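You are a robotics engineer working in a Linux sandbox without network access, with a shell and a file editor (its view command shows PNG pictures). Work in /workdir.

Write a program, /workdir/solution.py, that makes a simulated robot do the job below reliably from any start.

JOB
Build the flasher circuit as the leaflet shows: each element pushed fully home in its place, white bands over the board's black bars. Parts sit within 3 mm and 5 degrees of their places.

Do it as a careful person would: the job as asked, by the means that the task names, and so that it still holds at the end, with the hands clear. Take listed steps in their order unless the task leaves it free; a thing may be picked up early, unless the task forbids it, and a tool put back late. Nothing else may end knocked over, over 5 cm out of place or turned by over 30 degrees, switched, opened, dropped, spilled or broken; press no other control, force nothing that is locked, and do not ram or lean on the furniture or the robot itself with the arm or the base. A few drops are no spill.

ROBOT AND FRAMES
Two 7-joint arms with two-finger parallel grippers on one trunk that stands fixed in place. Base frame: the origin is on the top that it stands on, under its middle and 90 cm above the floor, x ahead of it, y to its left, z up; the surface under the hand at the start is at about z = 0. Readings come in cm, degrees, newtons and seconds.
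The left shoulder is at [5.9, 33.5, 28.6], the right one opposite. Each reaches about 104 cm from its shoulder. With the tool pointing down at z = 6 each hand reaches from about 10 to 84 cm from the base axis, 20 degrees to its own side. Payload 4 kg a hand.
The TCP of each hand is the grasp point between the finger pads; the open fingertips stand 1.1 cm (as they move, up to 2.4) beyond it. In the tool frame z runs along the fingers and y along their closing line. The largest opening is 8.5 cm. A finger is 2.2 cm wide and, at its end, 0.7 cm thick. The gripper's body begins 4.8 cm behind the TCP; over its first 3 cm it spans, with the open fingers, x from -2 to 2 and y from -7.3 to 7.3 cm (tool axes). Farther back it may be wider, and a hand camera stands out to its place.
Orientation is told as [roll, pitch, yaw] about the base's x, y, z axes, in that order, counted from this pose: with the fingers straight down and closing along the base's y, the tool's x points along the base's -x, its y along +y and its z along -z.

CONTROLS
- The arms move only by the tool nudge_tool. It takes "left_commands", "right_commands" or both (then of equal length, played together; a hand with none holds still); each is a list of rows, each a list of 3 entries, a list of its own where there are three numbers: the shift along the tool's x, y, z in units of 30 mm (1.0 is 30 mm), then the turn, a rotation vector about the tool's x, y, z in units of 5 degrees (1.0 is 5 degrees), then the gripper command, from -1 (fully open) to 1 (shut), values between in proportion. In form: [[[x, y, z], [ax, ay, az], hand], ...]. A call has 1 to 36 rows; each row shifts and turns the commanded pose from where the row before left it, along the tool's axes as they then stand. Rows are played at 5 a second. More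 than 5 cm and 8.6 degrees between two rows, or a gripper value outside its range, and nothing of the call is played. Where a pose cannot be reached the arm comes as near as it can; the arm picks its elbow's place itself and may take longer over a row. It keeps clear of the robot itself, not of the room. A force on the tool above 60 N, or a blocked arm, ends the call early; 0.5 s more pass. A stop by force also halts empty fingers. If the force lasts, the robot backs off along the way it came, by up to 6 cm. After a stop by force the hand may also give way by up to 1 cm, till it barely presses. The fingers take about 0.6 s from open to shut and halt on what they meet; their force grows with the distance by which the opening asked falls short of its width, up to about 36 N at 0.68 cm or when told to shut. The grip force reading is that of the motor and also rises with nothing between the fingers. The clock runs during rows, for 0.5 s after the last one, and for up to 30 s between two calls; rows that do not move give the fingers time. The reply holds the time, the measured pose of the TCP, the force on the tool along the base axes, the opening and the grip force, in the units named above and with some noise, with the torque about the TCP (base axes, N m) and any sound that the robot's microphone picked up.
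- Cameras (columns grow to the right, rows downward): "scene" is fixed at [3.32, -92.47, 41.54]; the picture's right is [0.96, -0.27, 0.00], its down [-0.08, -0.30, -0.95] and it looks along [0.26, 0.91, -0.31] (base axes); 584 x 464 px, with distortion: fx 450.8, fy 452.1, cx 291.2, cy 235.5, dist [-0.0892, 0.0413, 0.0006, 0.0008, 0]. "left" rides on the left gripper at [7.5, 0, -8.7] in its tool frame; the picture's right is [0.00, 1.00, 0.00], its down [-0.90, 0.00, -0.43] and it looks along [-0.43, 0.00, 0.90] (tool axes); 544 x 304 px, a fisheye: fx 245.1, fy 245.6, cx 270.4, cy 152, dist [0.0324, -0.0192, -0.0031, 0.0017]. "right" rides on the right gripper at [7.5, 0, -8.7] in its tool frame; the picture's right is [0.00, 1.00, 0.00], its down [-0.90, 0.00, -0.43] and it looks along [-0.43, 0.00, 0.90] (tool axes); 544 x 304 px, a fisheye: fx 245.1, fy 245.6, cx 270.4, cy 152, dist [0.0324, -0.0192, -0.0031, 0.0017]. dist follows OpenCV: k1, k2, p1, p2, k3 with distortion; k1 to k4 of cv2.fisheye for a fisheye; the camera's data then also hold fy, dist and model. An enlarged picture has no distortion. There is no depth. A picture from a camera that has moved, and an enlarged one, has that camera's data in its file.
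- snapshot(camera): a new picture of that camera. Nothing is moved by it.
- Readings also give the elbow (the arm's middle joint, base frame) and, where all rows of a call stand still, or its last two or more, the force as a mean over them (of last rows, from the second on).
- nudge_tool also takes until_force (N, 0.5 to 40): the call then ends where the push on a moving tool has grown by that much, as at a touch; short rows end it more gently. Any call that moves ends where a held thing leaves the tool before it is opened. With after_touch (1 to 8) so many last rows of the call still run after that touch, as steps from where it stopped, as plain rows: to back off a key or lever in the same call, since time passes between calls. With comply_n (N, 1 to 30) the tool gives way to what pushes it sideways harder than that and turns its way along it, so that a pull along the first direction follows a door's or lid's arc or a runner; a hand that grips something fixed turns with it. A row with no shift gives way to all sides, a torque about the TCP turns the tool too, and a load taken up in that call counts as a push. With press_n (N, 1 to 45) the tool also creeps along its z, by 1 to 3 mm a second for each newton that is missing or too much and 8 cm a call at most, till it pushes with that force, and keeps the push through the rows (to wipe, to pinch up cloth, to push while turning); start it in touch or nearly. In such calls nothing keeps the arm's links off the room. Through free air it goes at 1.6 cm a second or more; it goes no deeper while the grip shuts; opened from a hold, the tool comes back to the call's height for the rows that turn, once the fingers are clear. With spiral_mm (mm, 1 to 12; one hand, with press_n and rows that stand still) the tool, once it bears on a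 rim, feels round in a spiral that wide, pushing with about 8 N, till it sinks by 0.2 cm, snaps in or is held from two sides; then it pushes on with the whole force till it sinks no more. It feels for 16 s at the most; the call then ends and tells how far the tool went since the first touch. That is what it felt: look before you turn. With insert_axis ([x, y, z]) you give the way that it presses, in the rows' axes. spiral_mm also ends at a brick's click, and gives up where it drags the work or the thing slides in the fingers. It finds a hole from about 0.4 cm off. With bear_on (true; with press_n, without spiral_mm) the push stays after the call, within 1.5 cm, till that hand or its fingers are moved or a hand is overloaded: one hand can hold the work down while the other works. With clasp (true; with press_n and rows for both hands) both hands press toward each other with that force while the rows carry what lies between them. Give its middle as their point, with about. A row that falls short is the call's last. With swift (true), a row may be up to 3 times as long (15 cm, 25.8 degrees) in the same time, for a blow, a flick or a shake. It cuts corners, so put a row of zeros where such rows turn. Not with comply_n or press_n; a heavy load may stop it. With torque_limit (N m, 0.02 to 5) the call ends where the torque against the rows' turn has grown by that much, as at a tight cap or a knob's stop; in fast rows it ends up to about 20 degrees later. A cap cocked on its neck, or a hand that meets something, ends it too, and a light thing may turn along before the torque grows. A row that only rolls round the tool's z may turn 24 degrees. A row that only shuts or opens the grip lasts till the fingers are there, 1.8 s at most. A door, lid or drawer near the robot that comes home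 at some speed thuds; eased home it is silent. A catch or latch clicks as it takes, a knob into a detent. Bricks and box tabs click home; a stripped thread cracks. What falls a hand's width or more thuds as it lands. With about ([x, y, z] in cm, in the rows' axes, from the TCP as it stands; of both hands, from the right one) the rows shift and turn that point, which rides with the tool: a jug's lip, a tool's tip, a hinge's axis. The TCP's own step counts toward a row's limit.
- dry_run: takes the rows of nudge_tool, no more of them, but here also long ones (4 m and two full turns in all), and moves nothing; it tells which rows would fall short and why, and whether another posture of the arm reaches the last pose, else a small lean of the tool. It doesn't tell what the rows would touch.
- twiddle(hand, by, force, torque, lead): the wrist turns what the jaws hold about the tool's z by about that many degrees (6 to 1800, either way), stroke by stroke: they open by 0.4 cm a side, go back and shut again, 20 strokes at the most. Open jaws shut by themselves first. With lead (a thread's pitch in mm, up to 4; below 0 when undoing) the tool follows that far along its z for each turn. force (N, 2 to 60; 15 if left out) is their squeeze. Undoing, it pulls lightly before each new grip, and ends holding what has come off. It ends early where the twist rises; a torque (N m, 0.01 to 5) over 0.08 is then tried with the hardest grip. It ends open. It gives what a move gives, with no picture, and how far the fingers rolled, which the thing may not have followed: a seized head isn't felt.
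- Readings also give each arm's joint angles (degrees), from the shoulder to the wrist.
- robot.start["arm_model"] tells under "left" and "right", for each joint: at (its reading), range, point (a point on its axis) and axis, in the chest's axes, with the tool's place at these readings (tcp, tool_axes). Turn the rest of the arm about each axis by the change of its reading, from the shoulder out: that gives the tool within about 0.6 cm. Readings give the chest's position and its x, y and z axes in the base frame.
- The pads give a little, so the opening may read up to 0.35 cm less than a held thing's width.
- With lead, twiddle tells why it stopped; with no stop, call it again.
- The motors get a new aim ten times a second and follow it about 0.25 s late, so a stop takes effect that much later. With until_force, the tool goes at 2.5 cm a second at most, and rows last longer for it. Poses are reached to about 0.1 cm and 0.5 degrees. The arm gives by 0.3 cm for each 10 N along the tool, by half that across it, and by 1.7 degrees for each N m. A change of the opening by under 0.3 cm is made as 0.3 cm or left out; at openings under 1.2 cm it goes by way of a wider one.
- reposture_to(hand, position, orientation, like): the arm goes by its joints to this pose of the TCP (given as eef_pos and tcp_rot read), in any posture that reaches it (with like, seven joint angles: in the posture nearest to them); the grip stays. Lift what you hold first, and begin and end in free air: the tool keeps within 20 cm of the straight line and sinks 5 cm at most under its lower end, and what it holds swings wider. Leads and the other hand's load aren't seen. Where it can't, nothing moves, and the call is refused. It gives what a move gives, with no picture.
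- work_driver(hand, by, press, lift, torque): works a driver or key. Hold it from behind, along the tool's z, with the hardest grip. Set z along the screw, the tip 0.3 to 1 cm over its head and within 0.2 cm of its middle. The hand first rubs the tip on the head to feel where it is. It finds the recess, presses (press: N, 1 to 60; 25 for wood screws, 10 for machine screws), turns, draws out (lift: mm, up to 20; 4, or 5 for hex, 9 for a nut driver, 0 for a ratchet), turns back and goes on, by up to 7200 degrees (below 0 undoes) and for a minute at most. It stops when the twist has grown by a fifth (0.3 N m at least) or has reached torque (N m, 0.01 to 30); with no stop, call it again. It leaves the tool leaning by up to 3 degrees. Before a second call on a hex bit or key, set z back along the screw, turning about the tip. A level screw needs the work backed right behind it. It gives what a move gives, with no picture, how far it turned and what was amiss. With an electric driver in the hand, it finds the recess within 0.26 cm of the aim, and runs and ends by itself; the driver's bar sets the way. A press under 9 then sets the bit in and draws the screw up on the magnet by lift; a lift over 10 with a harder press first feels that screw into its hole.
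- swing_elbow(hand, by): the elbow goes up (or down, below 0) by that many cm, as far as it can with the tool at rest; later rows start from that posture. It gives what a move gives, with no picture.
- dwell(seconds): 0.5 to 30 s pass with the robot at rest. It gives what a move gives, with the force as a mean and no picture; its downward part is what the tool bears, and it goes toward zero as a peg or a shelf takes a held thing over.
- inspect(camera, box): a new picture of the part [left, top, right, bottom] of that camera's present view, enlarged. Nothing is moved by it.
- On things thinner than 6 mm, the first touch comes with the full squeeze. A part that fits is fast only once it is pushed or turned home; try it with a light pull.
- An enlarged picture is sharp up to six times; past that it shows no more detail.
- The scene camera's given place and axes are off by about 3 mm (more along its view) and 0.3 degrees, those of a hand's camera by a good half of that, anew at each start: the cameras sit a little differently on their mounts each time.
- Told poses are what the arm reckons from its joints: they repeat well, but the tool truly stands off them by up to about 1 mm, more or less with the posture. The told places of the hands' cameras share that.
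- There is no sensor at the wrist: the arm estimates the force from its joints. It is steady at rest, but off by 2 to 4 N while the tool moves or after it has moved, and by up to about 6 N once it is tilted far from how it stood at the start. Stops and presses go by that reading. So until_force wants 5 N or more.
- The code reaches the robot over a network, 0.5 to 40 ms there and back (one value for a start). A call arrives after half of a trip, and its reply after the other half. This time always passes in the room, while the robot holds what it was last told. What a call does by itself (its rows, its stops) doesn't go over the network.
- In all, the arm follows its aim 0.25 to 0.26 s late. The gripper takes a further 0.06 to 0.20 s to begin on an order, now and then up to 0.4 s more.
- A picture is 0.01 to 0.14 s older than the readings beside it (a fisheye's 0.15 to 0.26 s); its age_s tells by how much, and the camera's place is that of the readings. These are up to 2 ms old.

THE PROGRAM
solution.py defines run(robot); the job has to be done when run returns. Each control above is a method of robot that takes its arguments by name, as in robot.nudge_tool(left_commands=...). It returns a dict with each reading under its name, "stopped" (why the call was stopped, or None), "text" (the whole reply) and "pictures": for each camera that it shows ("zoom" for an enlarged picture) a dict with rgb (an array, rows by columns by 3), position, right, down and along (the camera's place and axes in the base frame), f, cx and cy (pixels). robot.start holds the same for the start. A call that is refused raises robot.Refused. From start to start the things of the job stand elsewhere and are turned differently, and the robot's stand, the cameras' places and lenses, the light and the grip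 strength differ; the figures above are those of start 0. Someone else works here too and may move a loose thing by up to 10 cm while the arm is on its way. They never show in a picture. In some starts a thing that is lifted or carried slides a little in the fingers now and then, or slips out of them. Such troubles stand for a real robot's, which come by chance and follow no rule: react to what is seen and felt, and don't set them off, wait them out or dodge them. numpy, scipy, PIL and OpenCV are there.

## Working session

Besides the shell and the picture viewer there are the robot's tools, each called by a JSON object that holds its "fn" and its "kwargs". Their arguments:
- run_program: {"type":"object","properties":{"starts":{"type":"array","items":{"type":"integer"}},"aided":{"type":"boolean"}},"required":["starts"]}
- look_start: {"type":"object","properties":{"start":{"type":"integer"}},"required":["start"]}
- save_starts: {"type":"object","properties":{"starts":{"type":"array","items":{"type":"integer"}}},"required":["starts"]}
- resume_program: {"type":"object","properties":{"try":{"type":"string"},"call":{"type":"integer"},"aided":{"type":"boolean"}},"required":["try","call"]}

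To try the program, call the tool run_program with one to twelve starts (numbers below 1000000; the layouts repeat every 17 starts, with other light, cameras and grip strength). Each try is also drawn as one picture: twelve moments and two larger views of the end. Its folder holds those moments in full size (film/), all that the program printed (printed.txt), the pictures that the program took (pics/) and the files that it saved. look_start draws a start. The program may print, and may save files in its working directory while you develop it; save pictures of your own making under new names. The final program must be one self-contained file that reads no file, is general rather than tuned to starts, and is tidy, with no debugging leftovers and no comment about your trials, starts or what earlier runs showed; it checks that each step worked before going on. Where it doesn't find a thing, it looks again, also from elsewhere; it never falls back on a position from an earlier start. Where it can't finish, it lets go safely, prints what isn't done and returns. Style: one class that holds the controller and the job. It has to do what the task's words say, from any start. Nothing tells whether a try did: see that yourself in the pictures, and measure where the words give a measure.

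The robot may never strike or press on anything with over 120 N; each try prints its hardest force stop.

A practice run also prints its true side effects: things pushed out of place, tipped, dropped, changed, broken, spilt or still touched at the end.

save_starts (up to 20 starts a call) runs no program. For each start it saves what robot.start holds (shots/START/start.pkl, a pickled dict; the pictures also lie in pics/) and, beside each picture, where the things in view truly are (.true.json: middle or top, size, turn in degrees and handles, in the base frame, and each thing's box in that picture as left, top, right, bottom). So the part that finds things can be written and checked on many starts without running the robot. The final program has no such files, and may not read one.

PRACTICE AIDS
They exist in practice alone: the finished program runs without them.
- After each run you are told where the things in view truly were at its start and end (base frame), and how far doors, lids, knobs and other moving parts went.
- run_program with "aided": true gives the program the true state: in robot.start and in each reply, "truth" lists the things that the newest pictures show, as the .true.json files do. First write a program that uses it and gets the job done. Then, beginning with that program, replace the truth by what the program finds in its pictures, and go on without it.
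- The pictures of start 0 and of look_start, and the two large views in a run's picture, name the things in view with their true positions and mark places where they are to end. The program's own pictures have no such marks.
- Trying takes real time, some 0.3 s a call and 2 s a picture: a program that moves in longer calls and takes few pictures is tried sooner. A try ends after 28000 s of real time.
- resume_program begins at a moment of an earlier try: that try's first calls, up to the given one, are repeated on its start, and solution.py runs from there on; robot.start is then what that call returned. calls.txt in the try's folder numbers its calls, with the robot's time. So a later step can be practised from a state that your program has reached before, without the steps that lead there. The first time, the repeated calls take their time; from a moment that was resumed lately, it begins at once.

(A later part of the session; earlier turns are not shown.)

View /workdir/pics/a.png

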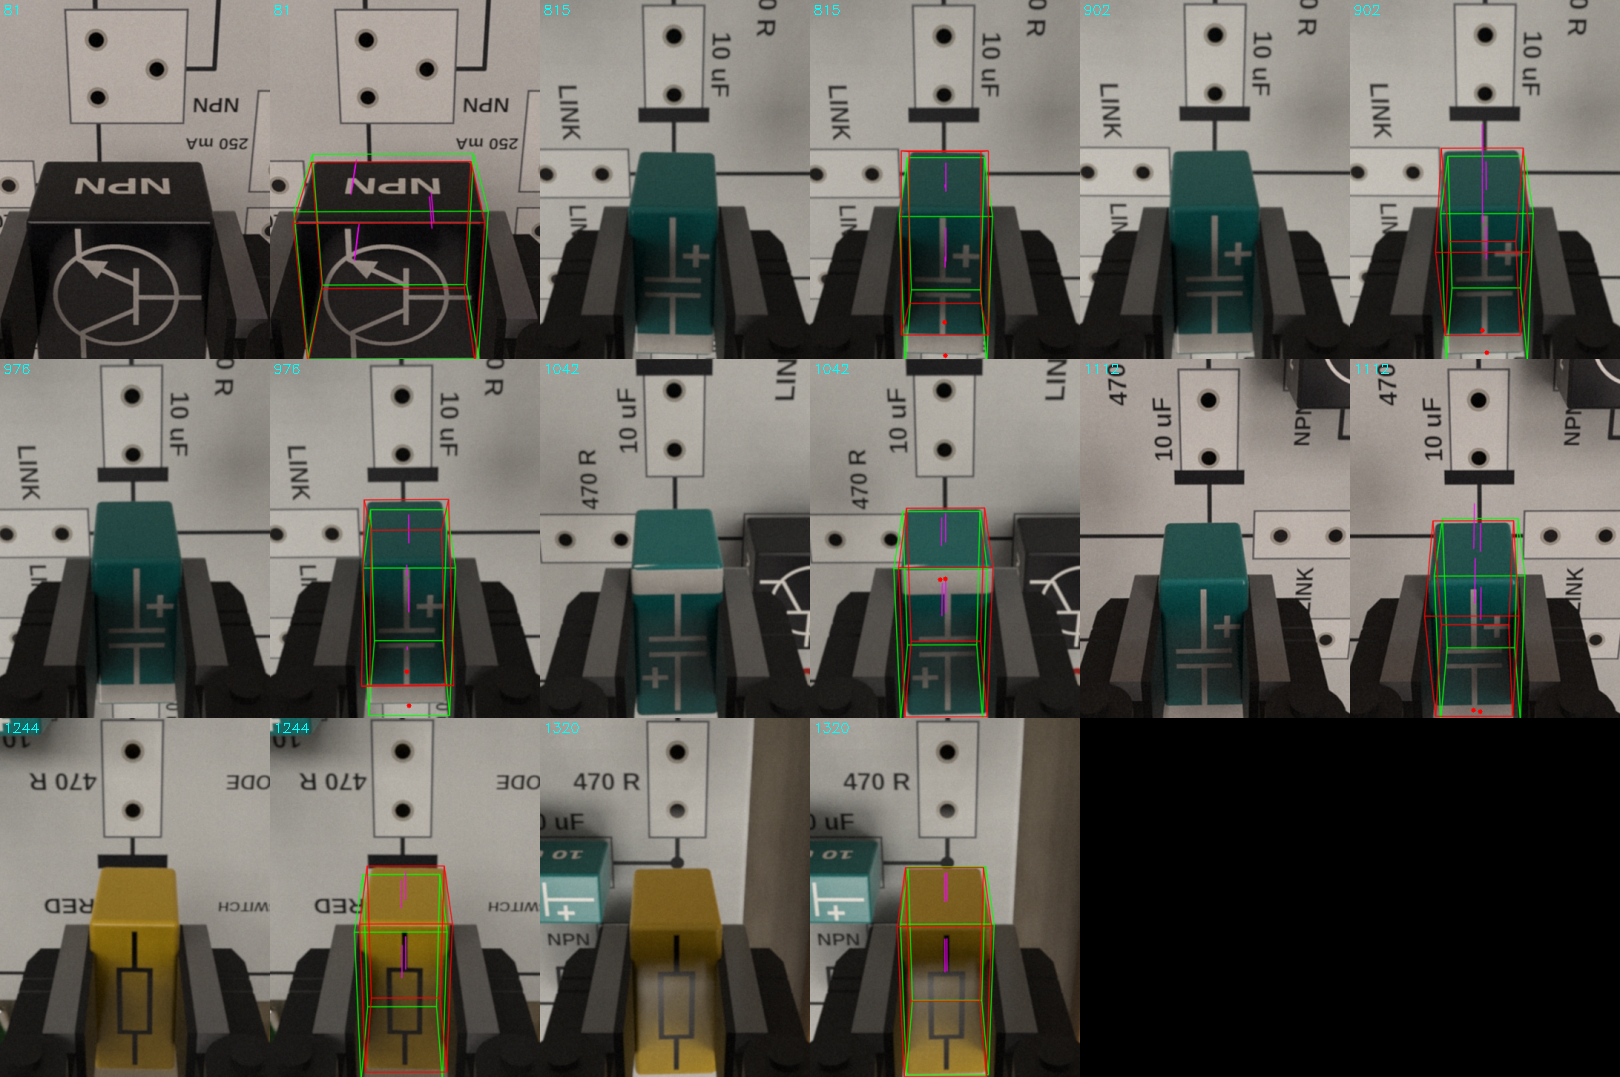

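```bash
cd /workdir/runs; grep '^@' 013_start44/log.txt | grep -v 'travel failed\|plan\|grab True\|hand_over True\|plug_in True True\|socket\|refresh True\|recognise' | cut -d' ' -f2,4- | sed 's/  */ /g; s/top [-0-9.]* turn [-0-9.]* //; s/ cpu.*//' | cut -c1-110 | awk '{printf "%s; ", $0} /judge|put_down/ {print ""}' | cut -c1-700 | head -40
```

```text
69 survey True 16 [29.68 3.41] {'left': array([ 0.09, -0.08, -0.23, -0. , 0. , -0. , 0. ]), 'right': array([ 0; 69 FILL 0 transistor; 82 gauge True 1 m 1.16 moved [-0.12 -0.07 0.06] [ 0. -0.1 0. ] err [ 0.13 -0.01 -0.07] tilt 0/0; 93 judge home m 1.36 h -0.05 turn 1.33 err [-0.02 -0.1 0. ] tilt 0/0; 
93 FILL 1 transistor; 131 gauge True 1 m 1.13 moved [0. 0.1 0.1] [ 0.2 -1.2 0. ] err [-0.05 -0.13 -0.14] tilt 1/1; 142 judge home m 0.97 h 0.01 turn 1.18 err [-0.01 -0.1 0. ] tilt 0/0; 
142 FILL 2 capacitor; 530 hand_over False; 573 FILL 2 capacitor; 576 let_go 3.6 [51.66 39.55 3.06]; 627 put_down True; 
786 gauge True 2 m 0.93 moved [-0.26 0.13 0.21] [-2.7 -0.1 0.1] err [ 0.05 -0.06 0.03] tilt 42/43; 794 gauge True 1 m 0.86 moved [ 0.05 -0.02 0. ] [-0. -2.1 -0. ] err [-0.01 -0.07 0.12] tilt 2/0; 806 judge home m 0.95 h 0.23 turn 2.32 err [-0.02 -0.09 0. ] tilt 0/0; 
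806 FILL 3 capacitor; 823 gauge True 2 m 0.95 moved [ 0. -0.12 -0.01] [-2.2 -0.2 -0.1] err [ 0.04 -0.13 -0.01] tilt 43/45; 832 gauge True 1 m 0.82 moved [-0.06 -0. 0.04] [ 0.2 -1.3 0.1] err [ 0.06 -0.02 0.02] tilt 2/2; 842 judge home m 0.94 h 0.19 turn 2.33 err [-0.01 -0.09 -0.1 ] tilt 0/0; 
842 FILL 4 yellow resistor; 857 gauge True 1 m 0.80 moved [-0.06 -0.03 0.06] [-0. -0.7 -0. ] err [-0.09 -0.05 -0.18] tilt 1/0; 867 judge home m 0.94 h 0.05 turn 1.00 err [-0.02 -0.04 0. ] tilt 0/0; 
867 FILL 5 yellow resistor; 885 gauge True 2 m 0.97 moved [0.39 0. 0.08] [-2.1 0.1 0. ] err [-0. -0.14 0.03] tilt 55/55; 894 gauge True 1 m 0.89 moved [ 0.3 0.03 -0.06] [ 0.1 -0.2 0.1] err [-0.16 -0.1 0.07] tilt 1/1; 905 judge home m 0.95 h -0.01 turn 1.00 err [-0.01 -0.04 0. ] tilt 0/0; 
905 FILL 6 blue resistor; 923 gauge True 2 m 0.93 moved [ 0.11 -0.09 0.04] [ 3.8 0.3 -0. ] err [ 0.04 -0.21 -0.01] tilt 41/46; 932 gauge True 1 m 0.87 moved [ 0.31 -0.04 -0.52] [ -0.1 -45.1 -0.5] err [ 0.13 -0.03 0.93] tilt 45/2; 938 gauge True 1 m 0.91 moved [ 0.04 0.11 -0.03] [-0.1 -2.1 -0. ] err [-0.74 -0.05 0.55] tilt 2/45; 945 gauge True 1 m 0.95 moved [-0.12 -0. 0.02] [-0.2 3.4 0.2] err [-0.84 -0.1 0.95] tilt 3/48; 959 plug_in False False; 959 FILL 6 blue resistor; 968 let_go 0.0 [52.85 41.41 8.77]; 976 put_down True; 
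997 gauge True 2 m 0.93 moved [ 0.02 0.08 -0.05] [-0.3 0. 0.1] err [ 0.03 -0.13 0.12] tilt 45/45; 1005 gauge True 1 m 0.82 moved [-0.04 -0.04 0.13] [ 0.1 -0.2 0. ] err [-0.08 -0.01 0.04] tilt 0/0; 1014 judge home m 0.94 h 0.17 turn 1.00 err [-0.02 -0.09 0. ] tilt 0/0; 
1014 FILL 7 blue resistor; 1034 gauge True 2 m 0.91 moved [ 0. -0.09 -0.05] [-2.1 0.1 0.1] err [ 0.02 -0.05 -0.03] tilt 43/45; 1043 gauge True 1 m 0.88 moved [ 0.42 -0.04 -0.54] [-0.1 33.1 -0.3] err [-0.13 -0.03 0.71] tilt 33/2; 1049 gauge True 1 m 0.89 moved [ 0.04 0.14 -0.06] [ 0.1 0.1 -0.1] err [-0.3 -0.15 0.76] tilt 0/33; 1058 gauge True 1 m 0.88 moved [ 0.02 0. -0.03] [ 0. 0. -0.] err [-0.31 -0.1 0.73] tilt 0/33; 1065 plug_in False False; 1065 FILL 7 blue resistor; 1068 let_go 1.68 [47.83 37.41 3.75]; 1077 put_down True; 
1094 gauge True 2 m 0.93 moved [ 0.11 -0.1 -0.02] [ 1.9 -0. -0.1] err [ 0.04 -0.09 -0.05] tilt 43/45; 1103 gauge True 1 m 0.81 moved [-0.06 -0.01 0.03] [-0.1 1.3 -0. ] err [ 0.01 -0.04 0.02] tilt 1/1; 1114 judge home m 0.94 h 0.21 turn 1.00 err [-0.01 -0.09 0. ] tilt 0/0; 
1114 FILL 8 green lamp; 1132 gauge True 1 m 0.86 moved [ 0.25 0.05 -0.1 ] [ 0. -0.7 0. ] err [-0.2 -0.08 0.11] tilt 1/0; 1143 judge home m 0.94 h 0.01 turn 2.32 err [-0.01 -0.04 -0.05] tilt 0/0; 
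1143 FILL 9 red lamp; 1161 gauge True 2 m 0.90 moved [ 0.08 -0.01 -0.11] [ 0. -3.3 179.9] err [-0.04 -0.11 0. ] tilt 43/45; 1170 gauge True 1 m 0.96 moved [ 0.24 -0. -0.18] [ -0.2 -41.8 -0.1] err [-0.14 -0.13 0.29] tilt 42/1; 1170 plug_in False False; 1170 FILL 9 red lamp; 1173 let_go 1.72 [23.67 39.36 3.65]; 1185 put_down True; 
1207 hand_over False; 1207 FILL 9 red lamp; 1210 let_go 3.6 [23.68 39.4 2.94]; 1221 put_down True; 
1243 hand_over False; 1243 FILL 9 red lamp; 1246 let_go 3.6 [23.69 39.31 3.85]; 1256 put_down True; 
1275 hand_over False; 1275 FILL 9 red lamp; 1278 let_go 3.6 [23.58 39.49 2.77]; 1289 put_down True; 
1308 hand_over False; 1308 FILL 9 red lamp; 1311 let_go 3.6 [23.62 39.48 3.46]; 1322 put_down True; 
1343 hand_over False; 1343 FILL 9 red lamp; 1346 let_go 3.6 [23.6 39.48 2.79]; 1355 put_down True; 
1374 hand_over False; 1374 FILL 9 red lamp; 1377 let_go 3.6 [23.57 39.54 2.82]; 1387 put_down True; 
1406 hand_over False; 1406 FILL 9 red lamp; 1409 let_go 3.6 [23.5 39.53 2.84]; 1420 put_down True; 
1442 hand_over False; 1442 FILL 9 red lamp; 1445 let_go 3.6 [23.5 39.5 3.03]; 1497 put_down True; 
1520 hand_over False; 1520 FILL 10 link; 1523 let_go 3.6 [23.67 39.4 3.09]; 1539 put_down True; 
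1553 gauge True 1 m 0.46 moved [ 0.15 -0.02 -0.14] [90. -0.1 0.3] err [0.02 0.67 0.92] tilt 90/0; 1553 plug_in False False; 1553 FILL 10 link; 1556 let_go 1.68 [43.63 39.44 4.32]; 1564 put_down True; 
1584 gauge True 2 m 0.63 moved [ 0.11 -0.08 -0.03] [-0.1 -0.1 0. ] err [ 0.11 -0.08 0.02] tilt 45/45; 1592 gauge True 1 m 0.52 moved [-0.14 -0.08 0.16] [-0. 0.6 -0. ] err [ 0.06 -0.1 -0.07] tilt 1/0; 1603 judge home m 0.57 h 0.16 turn 1.00 err [-0.02 -0.1 -0. ] tilt 0/0; 
1603 FILL 11 link; 1621 gauge True 2 m 0.64 moved [ 0.14 0.09 -0.19] [ 3. 0. -0.2] err [-0.07 -0.28 0.05] tilt 48/45; 1630 gauge True 1 m 0.54 moved [ 0.33 0.05 -0.04] [-0.1 1.3 0.1] err [-0.09 -0.01 -0.02] tilt 1/2; 1641 judge home m 0.51 h -0.12 turn 1.00 err [-0.01 -0.1 -0. ] tilt 0/0; 
1641 FILL 12 link; 1659 gauge True 2 m 0.68 moved [ 0.04 -0.07 0.08] [2.1 0.1 0.1] err [ 0.08 -0.15 -0.07] tilt 50/53; 1668 gauge True 1 m 0.66 moved [-1.03 0.07 -0.17] [ -0.2 -10.2 -0.2] err [ 0.12 -1.06 0.25] tilt 10/2; 1682 plug_in False False; 1682 FILL 12 link; 1702 put_down False; 
1858 FILL 12 link; 1858 let_go 0.0 [ 35.97 -28.94 35.98]; 1935 gauge True 2 m 0.61 moved [ 0.13 0.01 -0.08] [-0.4 -0.1 -0.1] err [ 0.13 -0.04 0.02] tilt 45/45; 1943 gauge True 1 m 0.64 moved [-1.24 0.03 0.08] [-0.1 -9.2 -0. ] err [ 0.02 -1.19 0.02] tilt 9/0; 1956 plug_in False False; 1956 FILL 12 link; 1980 put_down False; 
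2191 refresh False 2072 link m 0.58 level 0 err [14.01 1.01 -0.8 ] tilt 42/0; 2191 FILL 12 link; 2192 let_go 0.0 [ 54.83 -26.11 28.64]; 2200 put_down True; 
2212 FILL 12 link; 2215 let_go 1.68 [47.67 37.36 3.32]; 2224 put_down True; 
2244 gauge True 2 m 0.65 moved [ 0.04 0.09 -0.04] [-0.4 -0.1 -0. ] err [ 0.03 -0.07 0.01] tilt 45/45; 2253 gauge True 1 m 0.63 moved [-1.04 0.08 0.03] [ 0.1 12.7 -0.2] err [ 0.03 -1.13 0.04] tilt 13/1; 2264 plug_in True False; 2265 judge high m 0.43 h 0.71 turn 1.00 err [-0.02 -1.6 -1.1 ] tilt 0/14; 
2279 judge high m 0.41 h 0.70 turn 1.00 err [-0.02 -1.6 -1.1 ] tilt 0/14; 
2293 judge high m 0.31 h 0.68 turn 1.00 err [-0.02 -1.6 -1.1 ] tilt 0/14; 
2307 judge high m 0.33 h 0.69 turn 1.00 err [-0.12 -1.6 -1.1 ] tilt 0/14; 
2307 FILL 13 switch; 2319 refresh False 2313 switch m 0.55 level 0 err [-7.64 -8.8 2.1 ] tilt 106/90; 2319 FILL 13 switch; 2332 refresh False 2325 switch m 0.55 level 0 err [-7.73 -8.69 2.77] tilt 122/90; 2332 FILL 13 switch; 2350 gauge True 2 m 0.73 moved [ 0.21 0.02 -0.24] [2.7 0. 0.2] err [-0.06 -0.36 0.08] tilt 48/45; 2359 gauge True 1 m 0.59 moved [0.02 0.05 0.2 ] [-0.1 1.4 0. ] err [-0.03 -0. -0.19] tilt 2/1; 2370 judge home m 0.61 h -0.00 turn 1.00 err [-0.03 -0.09 0. ] tilt 0/0; 
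2370 FILL 14 diode; 2388 gauge True 2 m 0.94 moved [ 0.1 -0.11 0.01] [ 0. -5.3 179.8] err [-0.01 -0.1 -0.08] tilt 41/45; 2397 gauge True 1 m 0.80 moved [-0.04 0.08 0.15] [ 0.1 -1.5 0.2] err [-0. -0.07 -0.13] tilt 2/2; 2409 judge home m 0.90 h -0.02 turn 1.69 err [-0.03 -0.09 0. ] tilt 0/1; 
2409 FILL 15 fuse; 2799 hand_over False; 2842 FILL 15 fuse; 2845 let_go 3.6 [47.67 37.4 2.79]; 2897 put_down True; 
3052 gauge True 2 m 0.97 moved [ 0.02 -0.1 -0.03] [-2.7 -0. -0.1] err [ 0.02 -0.05 -0.02] tilt 42/45; 3060 gauge True 1 m 0.82 moved [-0.1 -0.02 0.01] [ 0. -0.1 0.1] err [-0.22 -0.04 0.41] tilt 0/1; 3072 judge home m 0.94 h 0.15 turn 1.00 err [-0.03 -0.1 0. ] tilt 0/0; 
3073 END; 
```

```bash
cd /workdir/runs; for r in 013_start36 013_start44; do grep -n '^  #' $r/log.txt | sed 's/.*\] //; ' | grep -v '^$' | grep -v "^[0-9]*:  #" | sed 's/[0-9.]\+/N/g' | sort | uniq -c | sort -rn | cut -c1-250 | head; done; grep -B7 -m3 'left the\|slipped\|gone' 013_start36/log.txt | cut -c1-330 | head -30
```

```text
     30 stopped in row N (right hand): the force on the tool changed by as much as was asked; the commanded pose now lies on the row's line, as far along as the tool got
     10 heard: snap | stopped in row N (right hand): the force on the tool changed by as much as was asked; the commanded pose now lies on the row's line, as far along as the tool got
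      8 | stopped in row N (right hand): it sank and bears again, or is held from two sides; the commanded pose is now the measured one
      7 the right tool went since the first touch: [-N, -N, -N]
      6 stopped in row N (left hand): the force on the tool changed by as much as was asked; the commanded pose now lies on the row's line, as far along as the tool got
      4 heard: snap
      3 the right tool went since the first touch: [-N, N, -N]
      2 | stopped in row N (left hand): it sank and bears again, or is held from two sides; the commanded pose is now the measured one
      2 the right tool went since the first touch: [N, N, -N]
      2 the left tool went since the first touch: [N, N, -N]
     20 stopped in row N (right hand): the force on the tool changed by as much as was asked; the commanded pose now lies on the row's line, as far along as the tool got
      8 stopped in row N (left hand): the force on the tool changed by as much as was asked; the commanded pose now lies on the row's line, as far along as the tool got
      6 heard: snap | stopped in row N (right hand): the force on the tool changed by as much as was asked; the commanded pose now lies on the row's line, as far along as the tool got
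      5 | stopped in row N (right hand): it sank and bears again, or is held from two sides; the commanded pose is now the measured one
      4 heard: snap | stopped in row N (left hand): the force on the tool changed by as much as was asked; the commanded pose now lies on the row's line, as far along as the tool got
      3 the right tool went since the first touch: [N, N, -N]
      3 heard: snap
      2 heard: thud | stopped in row N (right hand): the held thing left the tool; the commanded pose is now the measured one
      1 | heard: snap | stopped in row N (left hand): it sank and bears again, or is held from two sides; the commanded pose is now the measured one
      1 the right tool went since the first touch: [N, -N, -N]
  # 720 nud r 6  t1308.1 [36.17, -29.01, 34.44] [0.3, 0.1, 89.9] F [-1.3, 2.4, -2.0] gap 3.29 [-30   1 -37  99   0  81 -98] 
  # 721 nud r 6  t1309.8 [36.12, -29.01, 34.47] [0.3, 0.0, 89.9] F [1.6, 2.3, -0.4] gap 3.29 [-29   0 -36  99   0  81 -97] 
  # 722 nud r 5  t1311.3 [36.15, -29.02, 34.47] [0.3, 0.0, 90.0] F [0.4, 1.3, 0.8] gap 3.29 [-29   0 -36  99   0  81 -97] 
  # 723 nud r 8  t1313.4 [36.12, -29.01, 34.44] [0.3, 0.0, 89.7] F [1.2, 2.6, -0.5] gap 3.29 [-28   0 -35  99   0  81 -97] 
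  # 724 nud r 6  t1315.2 [36.17, -29.03, 34.46] [0.3, 0.0, 89.7] F [0.2, 2.2, -0.3] gap 3.29 [-27   0 -34  99   0  81 -97] 
  # 725 nud r 7  t1317.1 [36.17, -29.02, 34.47] [0.3, 0.1, 89.5] F [-1.4, 0.9, -0.3] gap 3.29 [-27   0 -34  99   0  81 -98] 
@ 725 t1317 travel failed right [ 36. -29.  36.]
  # 726 rep l 0  t1319.8 [17.16, -10.15, 9.95] [10.8, -3.8, 134.2] F [0.0, -0.9, 0.5] gap 0.0 [ 53  35 -21 105   1  41 -26] stopped (left hand): the held thing left the tool; the commanded pose is now the measured one
--
  # 1277 nud l 2  t2401.9 [32.1, 3.49, 16.64] [47.3, -0.5, -179.9] F [-0.2, -2.6, 0.0] gap 3.29 [ 18  23   5 138 -85  48  63] 
  # 1278 nud l 7 {'until_force': 8.0} t2403.8 [32.05, 1.21, 14.63] [47.3, -0.5, -179.9] F [-0.6, -1.0, -0.2] gap 3.29 [ 21  27   3 137 -94  46  68] 
  # 1279 nud l 1  t2405.0 [32.03, 1.29, 14.55] [47.1, -0.5, -179.9] F [-1.5, 0.4, 0.6] gap 1.76 [ 21  27   3 137 -93  46  68] 
  # 1280 nud r 1  t2406.1 [32.06, -1.53, 14.47] [0.0, -45.2, 90.1] F [-1.1, 2.5, 1.8] gap 5.21 [  0  29 -26 136 -92  29 -23] 
  # 1281 nud r 4  t2407.4 [32.04, -7.15, 20.19] [-0.1, -45.2, 90.0] F [-1.0, 3.5, 0.0] gap 5.21 [-10  16 -22 135 -67  42 -44] 
  # 1282 nud r 17  t2411.3 [44.02, -29.99, 42.03] [0.0, 0.1, 180.0] F [1.9, 1.4, -0.5] gap 5.21 [-10  10 -18  75   3  95  -8] 
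@ 1282 t2411 hand_over True
  # 1283 nud l 16  t2413.0 [25.67, -18.29, 12.54] [36.3, -7.5, 155.7] F [-1.5, -1.3, -0.9] gap 0.0 [ 52  39   3 101 -57  46  16] stopped in row 6 (left hand): the held thing left the tool; the commanded pose is now the measured one
--
  # 1502 nud l 2  t2790.7 [57.74, 21.32, 6.59] [0.2, 0.0, -53.3] F [-0.8, 0.5, -0.2] gap 5.47 [  26   46   22   88  -20   50 -123] 
  # 1503 nud l 8 {'until_force': 8.0} t2792.8 [57.75, 21.36, 2.57] [0.1, 0.1, -52.8] F [-1.4, 1.4, -0.3] gap 5.47 [  25   50   21   89  -22   46 -122] 
  # 1504 nud l 1  t2794.4 [57.76, 21.36, 2.6] [0.1, 0.1, -52.8] F [-1.3, 1.6, -0.1] gap 4.0 [  25   50   21   89  -22   46 -122] 
  # 1505 nud l 5 {'until_force': 30} t2796.1 [57.73, 21.26, 5.57] [0.1, 0.1, -52.8] F [-0.7, -0.5, -0.3] gap 4.0 [  26   47   22   88  -21   49 -123] 
  # 1506 nud l 3  t2797.2 [57.89, 21.44, 10.66] [0.1, 0.1, -52.8] F [-0.5, 0.5, -0.7] gap 4.0 [  27   43   24   86  -19   56 -124] 
@ 1506 t2797 grab True 4.0
@ 1506 t2797 FILL 9 red lamp cpu 66
  # 1507 nud l 4  t2798.8 [54.74, 27.55, 9.23] [0.1, 0.1, -52.8] F [-1.0, 0.1, -0.7] gap 1.88 [  21   40   24   95  -20   49 -117] stopped in row 4 (left hand): the held thing left the tool; the commanded pose is now the measured one
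```

```bash
cd /workdir; ls; ls dev; wc -l dev/p*.py dev/wrap.py
```

```text
__pycache__
allt.pkl
dev
pics
runs
shots
solution.py
start0
tab.py
__pycache__
boardmeas.py
build.sh
dbg.py
exp1.py
exp2.py
exp3.py
ikpred.py
kin.py
load.py
main.py
meas.py
mini.py
mk.sh
mont.py
mosaic.py
p0_head.py
p1_arm.py
p2_board.py
p3_colour.py
p4_fit.py
p5_scene.py
p6_grasp.py
p7_job.py
redo.py
t1.py
t10.py
t2.py
t3.py
t4.py
t5.py
t6.py
t7.py
t8.py
t9.py
viz.py
wrap.py
   198 dev/p0_head.py
   348 dev/p1_arm.py
   205 dev/p2_board.py
    79 dev/p3_colour.py
   230 dev/p4_fit.py
   193 dev/p5_scene.py
   311 dev/p6_grasp.py
   194 dev/p7_job.py
    91 dev/wrap.py
  1849 total
```

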